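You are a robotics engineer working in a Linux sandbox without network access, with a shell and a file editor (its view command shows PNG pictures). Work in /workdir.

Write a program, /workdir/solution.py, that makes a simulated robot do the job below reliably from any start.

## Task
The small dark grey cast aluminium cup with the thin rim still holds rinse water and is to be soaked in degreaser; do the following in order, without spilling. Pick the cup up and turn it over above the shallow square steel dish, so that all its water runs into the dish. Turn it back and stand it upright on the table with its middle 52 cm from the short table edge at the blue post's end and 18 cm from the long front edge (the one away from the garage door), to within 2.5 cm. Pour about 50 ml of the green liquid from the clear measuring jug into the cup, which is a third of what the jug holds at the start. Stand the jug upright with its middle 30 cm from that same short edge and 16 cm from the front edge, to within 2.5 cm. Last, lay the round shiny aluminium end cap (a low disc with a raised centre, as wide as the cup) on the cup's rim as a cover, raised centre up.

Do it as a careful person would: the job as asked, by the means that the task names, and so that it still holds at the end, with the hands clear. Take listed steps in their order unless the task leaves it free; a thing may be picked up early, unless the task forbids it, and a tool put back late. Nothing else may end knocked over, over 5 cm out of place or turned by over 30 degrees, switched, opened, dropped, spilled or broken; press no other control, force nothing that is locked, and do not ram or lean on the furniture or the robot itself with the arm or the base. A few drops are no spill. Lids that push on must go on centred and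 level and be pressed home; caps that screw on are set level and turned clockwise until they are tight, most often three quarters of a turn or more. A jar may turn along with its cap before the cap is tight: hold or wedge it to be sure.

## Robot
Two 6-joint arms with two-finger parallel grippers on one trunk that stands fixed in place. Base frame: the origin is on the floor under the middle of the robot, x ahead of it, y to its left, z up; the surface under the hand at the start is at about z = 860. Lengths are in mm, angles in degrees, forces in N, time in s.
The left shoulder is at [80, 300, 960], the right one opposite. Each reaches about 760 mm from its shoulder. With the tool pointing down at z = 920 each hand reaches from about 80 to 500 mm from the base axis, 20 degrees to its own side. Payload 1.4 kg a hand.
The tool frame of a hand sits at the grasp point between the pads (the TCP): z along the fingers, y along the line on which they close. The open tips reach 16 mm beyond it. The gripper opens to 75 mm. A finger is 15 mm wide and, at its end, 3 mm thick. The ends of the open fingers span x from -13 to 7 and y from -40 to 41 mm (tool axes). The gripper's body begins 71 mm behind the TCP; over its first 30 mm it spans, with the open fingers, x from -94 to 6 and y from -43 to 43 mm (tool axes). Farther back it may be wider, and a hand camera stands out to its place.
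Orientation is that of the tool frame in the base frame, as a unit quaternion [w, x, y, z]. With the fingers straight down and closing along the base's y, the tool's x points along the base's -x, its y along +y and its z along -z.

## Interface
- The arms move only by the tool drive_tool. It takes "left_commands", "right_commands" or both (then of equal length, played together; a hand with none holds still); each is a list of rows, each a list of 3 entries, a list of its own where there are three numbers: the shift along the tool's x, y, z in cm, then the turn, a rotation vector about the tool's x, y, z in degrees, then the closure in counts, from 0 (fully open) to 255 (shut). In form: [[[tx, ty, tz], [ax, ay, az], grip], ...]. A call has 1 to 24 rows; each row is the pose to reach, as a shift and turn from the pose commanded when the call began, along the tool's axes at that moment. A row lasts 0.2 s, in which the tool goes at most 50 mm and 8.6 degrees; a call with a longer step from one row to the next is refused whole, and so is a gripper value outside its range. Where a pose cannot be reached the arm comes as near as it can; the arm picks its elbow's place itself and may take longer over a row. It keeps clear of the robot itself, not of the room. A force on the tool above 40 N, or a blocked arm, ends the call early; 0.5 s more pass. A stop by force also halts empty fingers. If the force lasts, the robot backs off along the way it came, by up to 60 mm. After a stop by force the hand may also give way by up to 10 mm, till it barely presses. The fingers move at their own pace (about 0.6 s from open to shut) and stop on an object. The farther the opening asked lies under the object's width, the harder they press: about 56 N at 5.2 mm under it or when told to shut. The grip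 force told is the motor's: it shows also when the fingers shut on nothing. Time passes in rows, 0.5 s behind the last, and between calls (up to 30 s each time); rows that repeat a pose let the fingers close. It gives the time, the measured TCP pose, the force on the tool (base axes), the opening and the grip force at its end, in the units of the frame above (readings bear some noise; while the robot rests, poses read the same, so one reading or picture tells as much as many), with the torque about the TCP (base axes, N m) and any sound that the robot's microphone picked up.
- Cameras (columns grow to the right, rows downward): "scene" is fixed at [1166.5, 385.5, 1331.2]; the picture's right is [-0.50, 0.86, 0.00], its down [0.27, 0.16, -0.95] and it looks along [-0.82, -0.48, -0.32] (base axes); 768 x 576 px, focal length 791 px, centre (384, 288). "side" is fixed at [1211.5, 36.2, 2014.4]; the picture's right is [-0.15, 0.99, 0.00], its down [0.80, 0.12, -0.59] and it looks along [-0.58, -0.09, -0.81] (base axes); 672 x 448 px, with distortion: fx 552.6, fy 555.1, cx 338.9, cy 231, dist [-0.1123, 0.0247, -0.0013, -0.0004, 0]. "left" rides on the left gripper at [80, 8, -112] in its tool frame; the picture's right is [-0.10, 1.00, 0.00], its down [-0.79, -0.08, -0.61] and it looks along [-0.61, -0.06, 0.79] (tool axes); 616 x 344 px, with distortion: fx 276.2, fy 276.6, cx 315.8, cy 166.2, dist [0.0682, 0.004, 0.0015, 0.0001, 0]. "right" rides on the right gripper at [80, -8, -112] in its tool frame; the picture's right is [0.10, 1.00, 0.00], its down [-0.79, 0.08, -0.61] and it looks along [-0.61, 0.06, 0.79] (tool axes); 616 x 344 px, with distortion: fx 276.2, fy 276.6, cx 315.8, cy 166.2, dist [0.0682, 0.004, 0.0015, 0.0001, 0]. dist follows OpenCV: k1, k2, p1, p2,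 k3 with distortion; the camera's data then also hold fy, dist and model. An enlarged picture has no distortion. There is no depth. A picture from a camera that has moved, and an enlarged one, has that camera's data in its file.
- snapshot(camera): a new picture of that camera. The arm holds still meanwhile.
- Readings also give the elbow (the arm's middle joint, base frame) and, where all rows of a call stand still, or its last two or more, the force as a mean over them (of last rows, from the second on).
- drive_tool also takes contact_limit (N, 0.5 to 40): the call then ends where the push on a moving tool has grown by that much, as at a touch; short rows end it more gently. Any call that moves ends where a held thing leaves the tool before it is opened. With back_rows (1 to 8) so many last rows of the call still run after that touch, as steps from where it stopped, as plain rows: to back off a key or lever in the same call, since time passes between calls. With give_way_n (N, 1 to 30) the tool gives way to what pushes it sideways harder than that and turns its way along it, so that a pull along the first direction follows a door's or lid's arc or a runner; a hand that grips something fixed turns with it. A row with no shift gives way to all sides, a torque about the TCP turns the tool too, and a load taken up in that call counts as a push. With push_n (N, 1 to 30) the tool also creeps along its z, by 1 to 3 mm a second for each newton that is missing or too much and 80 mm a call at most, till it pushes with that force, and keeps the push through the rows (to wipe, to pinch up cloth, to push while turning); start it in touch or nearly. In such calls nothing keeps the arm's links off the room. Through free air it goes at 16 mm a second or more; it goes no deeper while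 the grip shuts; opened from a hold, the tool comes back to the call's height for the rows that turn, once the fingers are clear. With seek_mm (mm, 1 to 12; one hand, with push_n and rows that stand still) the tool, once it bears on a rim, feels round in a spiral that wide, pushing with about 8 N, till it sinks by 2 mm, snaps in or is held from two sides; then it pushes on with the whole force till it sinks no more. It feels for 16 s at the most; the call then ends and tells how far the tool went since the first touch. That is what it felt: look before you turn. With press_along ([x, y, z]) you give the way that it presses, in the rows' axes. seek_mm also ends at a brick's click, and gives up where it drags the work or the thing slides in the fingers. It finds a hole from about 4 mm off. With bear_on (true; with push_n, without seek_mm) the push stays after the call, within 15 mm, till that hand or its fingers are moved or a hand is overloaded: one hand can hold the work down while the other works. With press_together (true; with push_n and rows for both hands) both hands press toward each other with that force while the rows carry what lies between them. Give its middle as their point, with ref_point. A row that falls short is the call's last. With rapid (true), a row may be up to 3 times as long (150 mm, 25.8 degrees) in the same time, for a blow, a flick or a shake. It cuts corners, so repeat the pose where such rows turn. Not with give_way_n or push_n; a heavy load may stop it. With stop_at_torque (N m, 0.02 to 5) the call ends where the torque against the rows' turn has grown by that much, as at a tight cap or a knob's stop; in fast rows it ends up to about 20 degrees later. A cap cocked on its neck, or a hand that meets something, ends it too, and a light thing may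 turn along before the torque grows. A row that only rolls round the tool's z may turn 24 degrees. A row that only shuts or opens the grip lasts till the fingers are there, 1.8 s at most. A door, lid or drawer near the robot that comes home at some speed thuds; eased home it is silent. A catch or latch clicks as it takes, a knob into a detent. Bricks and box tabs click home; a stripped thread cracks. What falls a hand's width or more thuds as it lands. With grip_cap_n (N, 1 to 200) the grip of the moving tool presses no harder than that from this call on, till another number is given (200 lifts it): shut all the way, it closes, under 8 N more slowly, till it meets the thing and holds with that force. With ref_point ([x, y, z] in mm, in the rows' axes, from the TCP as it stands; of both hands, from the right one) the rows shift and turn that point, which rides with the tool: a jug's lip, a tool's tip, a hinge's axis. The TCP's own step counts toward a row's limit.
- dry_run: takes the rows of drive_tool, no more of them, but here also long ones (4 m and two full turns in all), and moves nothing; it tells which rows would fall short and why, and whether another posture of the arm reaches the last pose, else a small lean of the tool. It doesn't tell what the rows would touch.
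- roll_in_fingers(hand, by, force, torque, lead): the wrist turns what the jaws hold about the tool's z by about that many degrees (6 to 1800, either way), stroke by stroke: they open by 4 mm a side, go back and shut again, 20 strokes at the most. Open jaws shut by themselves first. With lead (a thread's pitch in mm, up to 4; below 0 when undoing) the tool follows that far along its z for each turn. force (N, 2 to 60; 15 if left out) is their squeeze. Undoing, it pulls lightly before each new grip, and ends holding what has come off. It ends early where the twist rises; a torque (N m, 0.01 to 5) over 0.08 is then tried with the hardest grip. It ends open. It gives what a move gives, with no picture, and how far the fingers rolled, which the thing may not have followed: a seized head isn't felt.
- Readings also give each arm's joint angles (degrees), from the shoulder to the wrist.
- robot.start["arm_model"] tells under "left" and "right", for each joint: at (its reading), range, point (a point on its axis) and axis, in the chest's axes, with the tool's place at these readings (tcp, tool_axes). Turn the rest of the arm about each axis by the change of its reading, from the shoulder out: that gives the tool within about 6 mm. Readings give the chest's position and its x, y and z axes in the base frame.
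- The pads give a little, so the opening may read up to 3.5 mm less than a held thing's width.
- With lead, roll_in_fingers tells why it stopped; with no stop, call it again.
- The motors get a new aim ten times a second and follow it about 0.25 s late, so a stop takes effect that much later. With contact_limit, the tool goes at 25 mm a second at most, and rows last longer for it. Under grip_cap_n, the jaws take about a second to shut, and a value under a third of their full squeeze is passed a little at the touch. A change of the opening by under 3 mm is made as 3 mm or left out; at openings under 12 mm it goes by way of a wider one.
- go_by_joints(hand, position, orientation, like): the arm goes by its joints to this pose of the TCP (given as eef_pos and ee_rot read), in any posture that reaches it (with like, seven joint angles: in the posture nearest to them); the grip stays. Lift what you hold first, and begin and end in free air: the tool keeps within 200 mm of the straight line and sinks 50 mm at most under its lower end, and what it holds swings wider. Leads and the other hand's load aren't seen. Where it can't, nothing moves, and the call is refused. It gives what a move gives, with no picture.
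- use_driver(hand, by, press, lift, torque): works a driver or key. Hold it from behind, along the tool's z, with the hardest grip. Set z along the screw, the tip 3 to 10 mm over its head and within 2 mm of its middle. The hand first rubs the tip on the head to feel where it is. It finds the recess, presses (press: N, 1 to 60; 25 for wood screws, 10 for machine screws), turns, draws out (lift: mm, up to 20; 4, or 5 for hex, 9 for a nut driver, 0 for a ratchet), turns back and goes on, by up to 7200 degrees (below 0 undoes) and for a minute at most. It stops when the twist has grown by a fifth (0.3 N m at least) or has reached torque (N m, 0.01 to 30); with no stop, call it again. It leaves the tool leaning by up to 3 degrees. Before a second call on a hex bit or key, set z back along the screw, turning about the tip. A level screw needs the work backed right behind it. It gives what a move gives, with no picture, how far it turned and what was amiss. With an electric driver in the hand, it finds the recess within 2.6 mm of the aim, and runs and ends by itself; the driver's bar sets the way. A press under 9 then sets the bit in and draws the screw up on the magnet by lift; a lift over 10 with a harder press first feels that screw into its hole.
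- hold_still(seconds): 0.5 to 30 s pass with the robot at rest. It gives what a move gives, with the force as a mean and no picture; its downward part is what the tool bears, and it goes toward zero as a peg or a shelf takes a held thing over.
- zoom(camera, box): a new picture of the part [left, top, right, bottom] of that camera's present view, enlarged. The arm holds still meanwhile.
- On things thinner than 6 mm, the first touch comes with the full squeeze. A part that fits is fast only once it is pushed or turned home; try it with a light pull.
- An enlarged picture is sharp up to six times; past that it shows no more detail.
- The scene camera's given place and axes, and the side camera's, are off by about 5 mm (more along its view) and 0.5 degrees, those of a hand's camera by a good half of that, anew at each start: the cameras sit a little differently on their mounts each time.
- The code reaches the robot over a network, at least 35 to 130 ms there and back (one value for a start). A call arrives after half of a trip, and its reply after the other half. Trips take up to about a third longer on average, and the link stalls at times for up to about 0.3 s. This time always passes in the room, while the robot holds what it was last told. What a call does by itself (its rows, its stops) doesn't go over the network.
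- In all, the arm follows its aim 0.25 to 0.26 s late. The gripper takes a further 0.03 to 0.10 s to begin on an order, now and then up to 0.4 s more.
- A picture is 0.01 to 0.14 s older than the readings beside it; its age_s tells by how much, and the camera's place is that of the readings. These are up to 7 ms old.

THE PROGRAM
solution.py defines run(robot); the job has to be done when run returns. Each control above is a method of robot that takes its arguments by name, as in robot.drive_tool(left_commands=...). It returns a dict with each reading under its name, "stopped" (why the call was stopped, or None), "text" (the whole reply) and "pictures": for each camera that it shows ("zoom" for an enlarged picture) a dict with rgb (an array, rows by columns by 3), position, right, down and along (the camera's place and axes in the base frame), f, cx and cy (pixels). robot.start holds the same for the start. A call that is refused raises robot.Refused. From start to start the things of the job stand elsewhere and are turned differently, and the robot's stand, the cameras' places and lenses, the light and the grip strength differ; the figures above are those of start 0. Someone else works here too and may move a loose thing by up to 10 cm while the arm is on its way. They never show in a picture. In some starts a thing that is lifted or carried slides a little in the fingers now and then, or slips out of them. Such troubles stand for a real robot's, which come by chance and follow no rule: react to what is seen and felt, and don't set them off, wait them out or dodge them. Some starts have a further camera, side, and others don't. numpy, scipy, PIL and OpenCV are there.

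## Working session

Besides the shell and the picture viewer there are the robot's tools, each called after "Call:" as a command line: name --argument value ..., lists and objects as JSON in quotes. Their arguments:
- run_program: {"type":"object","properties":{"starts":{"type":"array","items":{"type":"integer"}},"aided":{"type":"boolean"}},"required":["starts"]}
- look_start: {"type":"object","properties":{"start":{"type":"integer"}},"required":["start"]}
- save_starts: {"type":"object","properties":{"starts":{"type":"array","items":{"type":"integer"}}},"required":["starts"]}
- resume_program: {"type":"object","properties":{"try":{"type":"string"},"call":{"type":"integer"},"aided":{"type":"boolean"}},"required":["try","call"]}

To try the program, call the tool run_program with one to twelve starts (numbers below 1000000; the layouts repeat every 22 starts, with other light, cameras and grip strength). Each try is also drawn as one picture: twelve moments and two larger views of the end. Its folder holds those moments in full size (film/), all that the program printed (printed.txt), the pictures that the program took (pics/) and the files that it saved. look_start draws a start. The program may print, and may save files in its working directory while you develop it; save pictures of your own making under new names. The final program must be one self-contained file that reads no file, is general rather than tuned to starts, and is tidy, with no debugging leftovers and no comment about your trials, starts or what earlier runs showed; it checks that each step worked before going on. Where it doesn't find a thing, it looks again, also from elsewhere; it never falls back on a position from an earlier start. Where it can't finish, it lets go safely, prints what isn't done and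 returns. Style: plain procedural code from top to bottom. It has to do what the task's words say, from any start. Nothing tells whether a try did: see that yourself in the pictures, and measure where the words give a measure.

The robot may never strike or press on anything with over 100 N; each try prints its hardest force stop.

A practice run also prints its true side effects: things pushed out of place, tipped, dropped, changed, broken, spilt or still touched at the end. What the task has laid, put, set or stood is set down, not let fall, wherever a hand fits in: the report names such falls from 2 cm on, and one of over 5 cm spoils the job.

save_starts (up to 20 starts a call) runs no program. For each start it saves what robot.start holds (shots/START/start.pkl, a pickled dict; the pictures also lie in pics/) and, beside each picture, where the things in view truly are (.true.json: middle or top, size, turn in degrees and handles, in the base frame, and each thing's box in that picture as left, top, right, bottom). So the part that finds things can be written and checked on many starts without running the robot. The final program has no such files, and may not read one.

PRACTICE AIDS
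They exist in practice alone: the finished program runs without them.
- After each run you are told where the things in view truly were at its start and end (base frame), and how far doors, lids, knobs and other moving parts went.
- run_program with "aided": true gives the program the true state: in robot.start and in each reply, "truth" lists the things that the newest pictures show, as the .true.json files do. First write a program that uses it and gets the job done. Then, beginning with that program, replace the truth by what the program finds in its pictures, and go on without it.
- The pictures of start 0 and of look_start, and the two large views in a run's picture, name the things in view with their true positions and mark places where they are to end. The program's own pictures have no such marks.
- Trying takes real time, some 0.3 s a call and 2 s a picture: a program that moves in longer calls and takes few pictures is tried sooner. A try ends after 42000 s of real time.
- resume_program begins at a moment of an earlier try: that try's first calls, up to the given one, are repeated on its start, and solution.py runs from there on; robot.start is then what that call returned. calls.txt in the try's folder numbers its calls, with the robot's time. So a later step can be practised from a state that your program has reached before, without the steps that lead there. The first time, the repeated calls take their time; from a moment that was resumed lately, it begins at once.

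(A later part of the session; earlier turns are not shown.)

```bash
cd /workdir/dev; wc -l src/*; cat src/10_head.py src/20_arm.py
```

```text
  157 src/10_head.py
  333 src/20_arm.py
  355 src/30_see.py
  193 src/40_find.py
  135 src/50_hold.py
   88 src/60_pour.py
   91 src/70_job.py
 1352 total
"""Empty the cup into the dish, stand it at its place, pour degreaser in and cover it.

All seeing is done with the hand cameras, by fitting the outlines of the things to the edges in
the pictures. A Kalman filter learns how far each arm's readings are off from those fits and from
the room's straight lines. Lengths are in mm and angles in degrees. A pose is (position, axes). A
thing's own frame has its origin in the middle of its foot, and the jug's x points at its spout.
"""
import itertools

import cv2
import numpy as np
from scipy.ndimage import maximum_filter
from scipy.spatial import KDTree
from scipy.spatial.transform import Rotation

TABLE = 860.0
HANDS = ("left", "right")
OTHER = {"left": "right", "right": "left"}
X, Y, Z = np.eye(3)

# Goals, as distances from the table's front edge and from its short edge.
GOALS = {"cup": (180.0, 520.0), "jug": (160.0, 300.0)}
DOSE_ML = 50.0

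# The room that each thing takes up, as upright cylinders: x, y, radius, bottom, top.
SOLIDS = {
    "cup": [(0, 0, 31, 0, 55)],
    "cap": [(0, 0, 31, 0, 16)],
    "dish": [(0, 0, 62, 0, 12)] + [(x, y, 24, 0, 12) for x in (-38, 38) for y in (-38, 38)],
    "jug": [(0, 0, 53, 0, 40), (0, 0, 57, 55, 95), (0, 0, 60, 110, 145), (62, 0, 8, 143, 145),
            (56, 0, 8, 130, 134), (-72, 0, 13, 125, 140), (-92, 0, 12, 30, 140)],
}
HEIGHT = {"cup": 55.0, "cap": 15.0, "dish": 12.0, "jug": 145.0}
# Balls that cover a finger (y from its pad) and the rest of the hand: x, y, z, radius.
FINGER_BALLS = np.array([(1, 2, 11, 6), (-1, 3, -2, 8), (-2, 4, -16, 9), (-19, 4, -16, 9),
                         (-6, 7, -36, 13), (-36, 7, -36, 13), (-8, 11, -56, 16),
                         (-44, 11, -56, 16), (-79, 11, -60, 16)], float)
BODY_BALLS = np.array([(x, y, -86, 25) for x in (-17, -71) for y in (-26, 26)]
                      + [(80, 0, -112, 20), (40, 0, -128, 18), (-44, 0, -130, 36),
                         (-44, 0, -175, 42), (-100, 0, -166, 36)], float)

# Where the filter keeps its unknowns. Per arm: six joint offsets, the shift of the camera on its
# mount and the shift of the arm's base. Per thing, and for the table's corner: x and y.
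SLOTS = {"left": slice(0, 12), "right": slice(12, 24), "cup": slice(24, 26), "cap": slice(26, 28),
         "dish": slice(28, 30), "jug": slice(30, 32), "corner": slice(32, 34)}
ARM_DOUBT = np.array([0.6, 0.7, 0.7, 1.6, 1.6, 1.6, 4, 4, 4, 20, 20, 20])
TIP_DOUBT = 3.0
ARM_DRIFT = np.array([0.08, 0.05, 0.05, 0.15, 0.15, 0.2, 0, 0, 0, 0.4, 0.4, 0.4])
MOST_SLACK = np.array([2.5, 4, 4, 7, 7, 7])
FINGER_BIAS = np.array([-2.9, -1.1, 0.1])

# Views of the table: swing towards the other arm, reach, height and pitch of the hand.
VIEWS = {"left": [(0, 320, 250, 30), (32, 330, 250, 26), (-15, 220, 200, 8), (10, 210, 200, 8)],
         "right": [(32, 330, 250, 26), (0, 320, 250, 30), (15, 250, 220, 16), (0, 210, 200, 8)]}
MORE_VIEWS = [(-12, 280, 230, 24), (14, 340, 260, 26), (45, 300, 240, 20), (22, 220, 200, 8)]
PARKED = (-15, 220, 210, 10)
WATCHER = {"jug": "left", "dish": "right", "cup": "right", "cap": "right"}
GOOD_FIT = {"cup": 0.45, "cap": 0.42, "dish": 0.38, "jug": 0.27}

# Grips: pitches of the fingers, best first; openings before and during the hold.
PITCHES = {"cup": (52, 55, 58, 48, 44), "cap": (45, 48, 51, 54, 40, 35), "jug": (66, 70, 62)}
WIDE = {"cup": 75, "cap": 75, "jug": 30}
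HELD = {"cup": (57, 65), "cap": (57, 65), "jug": (6, 14)}
CARRIER = {"cup": "right", "cap": "right", "jug": "left"}
SEAT_DOUBT = {"cup": (1.2, 1.2, 1.2, 0.6, 2, 0), "cap": (1.2, 1.2, 1.2, 0.6, 2, 0), "jug": (2, 2, 2, 3, 3, 3)}
LOAD_DOUBT = {"cup": 0.4, "cap": 0.2, "jug": 1.0}
CARRY_PACE = 0.5

SPOUT = np.array([70.0, 0, 144])
JUG_SHRINK = np.array([0.987] * 3 + [1] * 3)
SCALE_MARKS = (120.4, 107.0, 93.5, 79.7, 65.2, 50.4, 34.7)
CUP_BORE = 28.0

link = {}
arms = {}
belief = {}
headings = {}
progress = {}


class Trouble(Exception):
    """A step has not gone as planned."""


# ---------------------------------------------------------------- geometry

def turn(vector):
    """Rotation matrices from rotation vectors."""
    vector = np.asarray(vector, float)
    matrices = Rotation.from_rotvec(vector.reshape(-1, 3), degrees=True).as_matrix()
    return matrices.reshape(vector.shape + (3,))


def about(axis, angle):
    return turn(np.asarray(angle, float)[..., None] * axis)


def turn_vector(matrix):
    return Rotation.from_matrix(matrix).as_rotvec(degrees=True)


def apply(matrix, vector):
    return (matrix @ np.asarray(vector, float)[..., None])[..., 0]


def length(vector):
    return np.linalg.norm(vector, axis=-1)


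def unit(vector):
    return vector / (length(vector)[..., None] + 1e-12)


def level(azimuth):
    """The horizontal unit vector with that azimuth."""
    angle = np.radians(azimuth)
    return np.stack([np.cos(angle), np.sin(angle), 0 * angle], -1)


def azimuth_of(vector):
    return np.degrees(np.arctan2(vector[..., 1], vector[..., 0]))


def tilt_of(axes):
    return np.degrees(np.arccos(np.clip(axes[..., 2, 2], -1, 1)))


def wrapped(angle):
    return (angle + 180) % 360 - 180


def tool_axes(azimuth, pitch):
    """The fingers point towards the azimuth, raised by pitch from straight down."""
    return about(Z, azimuth) @ about(Y, 180 - np.asarray(pitch, float))


def compose(outer, inner):
    return outer[0] + apply(outer[1], inner[0]), outer[1] @ inner[1]


def inverse(pose):
    back = np.swapaxes(pose[1], -1, -2)
    return -apply(back, pose[0]), back


def shifted(pose, shift):
    return pose[0] + shift, pose[1]


def between(start, end):
    """Closely spaced poses on the straight way from one pose to another."""
    swing = turn_vector(end[1] @ start[1].T)
    count = 2 + int(max(length(end[0] - start[0]) / 8, length(swing) / 3))
    share = np.linspace(0, 1, count)[:, None]
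    return start[0] + share * (end[0] - start[0]), turn(share * swing) @ start[1]


# ---------------------------------------------------------------- the arms

def set_up(robot):
    link.update(robot=robot, readings=robot.start)
    headings.clear()
    progress.clear()
    doubt = np.r_[ARM_DOUBT, ARM_DOUBT, np.full(10, 1000.0)]
    belief.update(mean=np.zeros(len(doubt)), cov=np.diag(doubt ** 2))
    for hand in HANDS:
        model = robot.start["arm_model"][hand]
        used = [0, 1, 3, 4, 5, 6]
        points = np.array(model["point"])[used] + robot.start["chest position"]
        at = np.array(model["at"])[used]
        axes = Rotation.from_matrix(np.array(model["tool_axes"]).T).as_matrix()
        tcp = np.array(model["tcp"]) + robot.start["chest position"]
        wrist = points[5] + axes[:, 2] * ((points[4] - points[5]) @ axes[:, 2])
        outward = np.cross(model["axis"][1], Z)
        forearm = points[3] - points[2]
        picture = robot.start["pictures"][hand]
        arms[hand] = {
            "base": np.r_[points[0, :2], points[1, 2]],
            "offset": (points[1] - points[0]) @ outward,
            "links": (length(points[2] - points[1]), length(forearm), length(wrist - points[3])),
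            "bend": np.degrees(np.arctan2(forearm @ outward, forearm[2])) - at[1] - at[2],
            "wrist": axes.T @ (wrist - tcp),
            "range": np.array(model["range"])[used] - np.array([0, 0, 0, 0, 90, 0])[:, None],
            "mount": compose(inverse(read_pose(hand)), camera_pose(picture)),
            "commanded": read_pose(hand),
            "slack": np.zeros(6),
            "grip": 0,
            "load": None,
        }
        tip = read_pose(hand)
        rows = np.zeros((3, len(doubt)))
        rows[:, SLOTS[hand]] = (corrected(hand, tip, np.eye(12))[0] - tip[0]).T
        learn(rows, np.zeros(3), TIP_DOUBT ** 2 * np.eye(3))


def read_pose(hand):
    w, x, y, z = link["readings"][hand + "_ee_rot"]
    return np.array(link["readings"][hand + "_eef_pos"]), Rotation.from_quat([x, y, z, w]).as_matrix()


def opening(hand):
    return link["readings"][hand + "_opening"]


def skeleton(hand, joints):
    """The tool's pose, the elbow and the end of the forearm at these joint angles."""
    arm = arms[hand]
    yaw, shoulder, elbow, pitch, swivel, roll = np.moveaxis(joints, -1, 0)
    plane = about(Z, yaw)
    points = [arm["base"] + arm["offset"] * plane[..., 0]]
    leans = (shoulder, shoulder + elbow + arm["bend"], shoulder + elbow + pitch)
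    for size, lean in zip(arm["links"], leans):
        points.append(points[-1] + size * (plane @ about(Y, lean))[..., 2])
    axes = plane @ about(Y, leans[2]) @ about(X, -swivel) @ about(Z, roll)
    return (points[3] - axes @ arm["wrist"], axes), points[1], points[2]


def forward(hand, joints):
    return skeleton(hand, joints)[0]


def backward(hand, pose):
    """Joint angles for a pose of the tool, and by how many degrees they stay inside their range."""
    arm = arms[hand]
    position, axes = pose
    upper, fore, last = arm["links"]
    wrist = position + axes @ arm["wrist"] - arm["base"]
    yaw = azimuth_of(wrist)
    local = about(Z, -yaw) @ axes
    lean = np.arctan2(local[..., 0, 2], local[..., 2, 2]) % (2 * np.pi)
    out = length(wrist[..., :2]) - arm["offset"] - last * np.sin(lean)
    up = wrist[..., 2] - last * np.cos(lean)
    stretch = (out ** 2 + up ** 2 - upper ** 2 - fore ** 2) / (2 * upper * fore)
    fold = np.arccos(np.clip(stretch, -1, 1))
    shoulder = np.arctan2(out, up) - np.arctan2(fore * np.sin(fold), upper + fore * np.cos(fold))
    across = np.cos(lean)[..., None] * local[..., 0, :] - np.sin(lean)[..., None] * local[..., 2, :]
    elbow = fold - np.radians(arm["bend"])
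    joints = wrapped(np.degrees(np.stack([
        np.radians(yaw), shoulder, elbow, lean - shoulder - elbow,
        np.arcsin(np.clip(local[..., 1, 2], -1, 1)), np.arctan2(-across[..., 1], across[..., 0])], -1)))
    spare = np.minimum(joints - arm["range"][:, 0], arm["range"][:, 1] - joints).min(-1)
    return joints, np.minimum(spare, np.where(stretch > 1, 100 * (1 - stretch), np.degrees(fold)) - 10)


def errors_of(hand):
    return belief["mean"][SLOTS[hand]]


def corrected(hand, pose, errors):
    """Where the tool truly is when its pose reads as given."""
    position, axes = forward(hand, backward(hand, pose)[0] + errors[..., :6])
    return position + errors[..., 9:], axes


def joints_for(hand, pose):
    """The joint readings at which the tool truly has this pose, and their spare range."""
    errors = errors_of(hand)
    joints = backward(hand, shifted(pose, -errors[9:]))[0] - errors[:6]
    spare = np.minimum(backward(hand, shifted(pose, -errors[9:]))[1],
                       backward(hand, forward(hand, joints))[1])
    return joints, spare


def true_pose(hand):
    return corrected(hand, read_pose(hand), errors_of(hand))


def aimed_joints(hand):
    return backward(hand, arms[hand]["commanded"])[0] - arms[hand]["slack"]


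def aimed_pose(hand):
    return corrected(hand, forward(hand, aimed_joints(hand)), errors_of(hand))


def bearing(hand, point):
    return azimuth_of(point - arms[hand]["base"])


def send(hand, poses, **options):
    """Play commanded poses, one a row. Tells why the call ended early, or gives None."""
    arm = arms[hand]
    shifts, swings = compose(inverse(arm["commanded"]), poses)
    rows = [[(shift / 10).tolist(), swing.tolist(), arm["grip"]]
            for shift, swing in zip(shifts, turn_vector(swings))]
    link["readings"] = reply = link["robot"].drive_tool(**{hand + "_commands": rows}, **options)
    reason = reply["stopped"] or next((key for key in reply if "out of reach" in key), None)
    arm["commanded"] = read_pose(hand) if reason else (poses[0][-1], poses[1][-1])
    if reason:
        arm["slack"] = np.zeros(6)
    return reason


def drive(hand, joints, pace=1.0):
    """Go through a list of joint readings, easing in and out of each call."""
    joints = np.vstack([backward(hand, arms[hand]["commanded"])[0], joints + arms[hand]["slack"]])
    positions, axes = forward(hand, joints)
    swings = length(turn_vector(axes[1:] @ np.swapaxes(axes[:-1], 1, 2)))
    steps = np.maximum(length(np.diff(positions, axis=0)) / 28, swings / 5) / pace + 1e-6
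    marks = np.r_[0, np.cumsum(steps)]
    calls = int(np.ceil(marks[-1] / 23))
    rows = int(np.ceil(marks[-1] / calls)) + 1
    eased = (1 - np.cos(np.pi * np.arange(1, rows + 1) / rows)) / 2
    for call in range(calls):
        wanted = (call + eased) * marks[-1] / calls
        reason = send(hand, forward(hand, np.array([np.interp(wanted, marks, j) for j in joints.T]).T))
        if reason:
            raise Trouble(f"the {hand} arm stopped: {reason}")


def take_up_slack(hand, share):
    """Add part of what the joints lag behind their aim to all further commands."""
    lag = aimed_joints(hand) - backward(hand, read_pose(hand))[0]
    arms[hand]["slack"] = np.clip(arms[hand]["slack"] + share * lag, -MOST_SLACK, MOST_SLACK)


def settle(hand, tolerance=1.2):
    """Make up for the sag and friction of the joints."""
    wanted = aimed_joints(hand)
    goal = forward(hand, wanted)
    for _ in range(4):
        position, axes = read_pose(hand)
        if max(length(position - goal[0]), 1.5 * length(turn_vector(axes @ goal[1].T))) < tolerance:
            return
        take_up_slack(hand, 0.8)
        drive(hand, wanted[None], 0.3)


def relax(hand):
    """Go to the same aim without making up for a load."""
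    wanted = aimed_joints(hand)
    arms[hand]["slack"] = np.zeros(6)
    drive(hand, wanted[None], 0.1)


def follow(hand, poses, pace=1.0):
    joints, spare = joints_for(hand, poses)
    if spare.min() < min(0, spare[0] - 1):
        raise Trouble(f"the {hand} arm cannot reach that far")
    drive(hand, joints, pace)


def go_straight(hand, pose, pace=1.0):
    follow(hand, between(aimed_pose(hand), pose), pace)


def set_grip(hand, width, **options):
    """Move the fingers to an opening, with the arm at rest."""
    arms[hand]["grip"] = int(np.clip(round(255 * (1 - width / 75)), 0, 255))
    position, axes = arms[hand]["commanded"]
    send(hand, (np.array([position] * 3), np.array([axes] * 3)), **options)


# ---------------------------------------------------------------- keeping clear

def foot_of(name):
    return np.r_[belief["mean"][SLOTS[name]], TABLE + progress.get(name + " raised", 0)]


def pose_of(name):
    return foot_of(name), about(Z, headings[name])


def hull_points(name, pose):
    """Points all round a thing that has this pose."""
    points = np.vstack([[x, y, z] + radius * level(np.arange(0.0, 360, 30 if radius > 30 else 90))
                        for x, y, radius, bottom, top in SOLIDS[name] for z in np.linspace(bottom, top, 3)])
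    return pose[0][..., None, :] + points @ np.swapaxes(pose[1], -1, -2)


def gap_to_things(centres, radii, skip=()):
    """The least distance from a set of balls to the things on the table."""
    gap = np.full(centres.shape[:-2], 1000.0)
    for name in headings:
        if name in skip or any(arm["load"] and arm["load"][0] == name for arm in arms.values()):
            continue
        for x, y, radius, _, height in SOLIDS[name]:
            middle = foot_of(name) + about(Z, headings[name]) @ [x, y, 0]
            aside = length((centres - middle)[..., :2]) - radius
            above = centres[..., 2] - middle[2] - height
            outside = np.hypot(np.maximum(aside, 0), np.maximum(above, 0))
            gap = np.minimum(gap, (outside + np.minimum(np.maximum(aside, above), 0) - radii).min(-1))
    return gap


def arm_balls(hand, pose, width):
    """Centres and radii of balls that cover the hand and the forearm."""
    pad = FINGER_BALLS + [0, width / 2, 0, 0]
    balls = np.vstack([pad, pad * [1, -1, 1, 1], BODY_BALLS])
    centres = pose[0][..., None, :] + balls[:, :3] @ np.swapaxes(pose[1], -1, -2)
    _, elbow, end = skeleton(hand, backward(hand, pose)[0])
    forearm = np.stack([end + share * (elbow - end) for share in np.linspace(0, 1, 5)], -2)
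    return np.concatenate([centres, forearm], -2), np.r_[balls[:, 3], np.full(5, 43.0)]


def room_taken(hand, poses):
    """One list of the balls that an arm and its load fill at some poses."""
    centres, radii = arm_balls(hand, poses, opening(hand))
    if arms[hand]["load"]:
        name, seat = arms[hand]["load"]
        points = hull_points(name, compose(poses, seat))
        centres, radii = np.concatenate([centres, points], -2), np.r_[radii, np.full(points.shape[-2], 8.0)]
    return centres.reshape(-1, 3), np.resize(radii, centres.size // 3)


def gap_to_balls(centres, radii, others):
    gaps = [KDTree(others[0][others[1] == radius]).query(centres)[0] - radius for radius in set(others[1])]
    return (np.min(gaps, axis=0) - radii).min(-1)


def hand_gap(hand, pose, width, skip=()):
    """The least distance from the hand and forearm to the table, the things and the other arm."""
    centres, radii = arm_balls(hand, pose, width)
    return np.min([gap_to_things(centres, radii, skip), (centres[..., 2] - radii).min(-1) - TABLE,
                   gap_to_balls(centres, radii, room_taken(OTHER[hand], true_pose(OTHER[hand]))) - 10], axis=0)


def thing_gap(name, pose, skip=()):
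    """The least distance from a carried thing to the table and the things on it."""
    points = hull_points(name, pose)
    return np.minimum(gap_to_things(points, 0, skip + (name,)), points[..., 2].min(-1) - TABLE)


def gap_at(hand, pose):
    gap = hand_gap(hand, pose, opening(hand))
    if arms[hand]["load"]:
        name, seat = arms[hand]["load"]
        gap = np.minimum(gap, thing_gap(name, compose(pose, seat)))
    return gap


def joint_line(first, last):
    return np.linspace(first, last, 2 + int(np.abs(last - first).max() / 1.5))


def ways_between(hand, start, goal):
    """Lists of joint readings that lead to a pose: ever higher ways, then detours near the robot."""
    (first, spare), (last, last_spare) = joints_for(hand, start), joints_for(hand, goal)
    for lift in (0, 25, 50, 80, 120, 160, 200):
        top = min(start[0][2], goal[0][2]) + lift
        corners = [shifted(pose, Z * max(0, top - pose[0][2])) for pose in (start, goal)]
        legs = [joints_for(hand, between(a, b)) for a, b in zip([start] + corners, corners + [goal])]
        if not arms[hand]["load"]:
            legs[1] = joint_line(legs[0][0][-1], legs[2][0][0]), legs[2][1][:1]
        if np.concatenate([leg[1] for leg in legs]).min() >= min(0, spare - 1):
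            yield np.vstack([leg[0] for leg in legs])
    if last_spare > 0 and not arms[hand]["load"]:
        views = itertools.product(range(-20, 41, 15), (200, 280, 360), (200, 270, 340), (10, 30, 50))
        stops = [joints_for(hand, polar_pose(hand, *view))[0] for view in views]
        for stop in sorted(stops, key=lambda stop: length(stop - first) + length(stop - last)):
            yield np.vstack([joint_line(first, stop), joint_line(stop, last)])


def travel(hand, goal, pace=1.0):
    """Go to a pose on the first way that keeps clear of everything known."""
    start, best = aimed_pose(hand), (-14, None)
    for joints in ways_between(hand, start, goal):
        poses = corrected(hand, forward(hand, joints), errors_of(hand))
        gap = gap_at(hand, poses)
        needed = np.minimum(gap[0] + 0.3 * length(poses[0] - start[0]),
                            gap[-1] + 0.3 * length(poses[0] - goal[0]))
        surplus = (gap - np.minimum(needed, 22)).min()
        if surplus > best[0]:
            best = surplus, joints
        if surplus > -2:
            break
    if best[1] is None:
        raise Trouble(f"the {hand} arm has no clear way")
    drive(hand, best[1], pace)


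def park(hand):
    travel(hand, polar_pose(hand, *PARKED))


def rise(hand):
    """Lift the hand straight up from the table, pitching it only as much as the wrist needs."""
    position, axes = aimed_pose(hand)
    points = position + np.arange(0, TABLE + 200 - position[2], 10)[:, None] * Z
    turned = about(level(bearing(hand, position) - 90), np.arange(0.0, 60, 1)) @ axes
    spare = joints_for(hand, (points[:, None] + 0 * turned[..., 0], turned + 0 * points[:, None, None]))[1]
    follow(hand, (points, turned[np.maximum.accumulate((spare > 4).argmax(1))]))


def polar_pose(hand, inward, reach, height, pitch):
    """A pose straight out from the shoulder, swung inwards, and pitched more if the wrist needs it."""
    azimuth = -inward if hand == "left" else inward
    position = arms[hand]["base"] * [1, 1, 0] + reach * level(float(azimuth)) + (TABLE + height) * Z
    axes = tool_axes(azimuth, pitch + np.arange(0.0, 40))
    return position, axes[(joints_for(hand, (position, axes))[1] > 4).argmax()]
```

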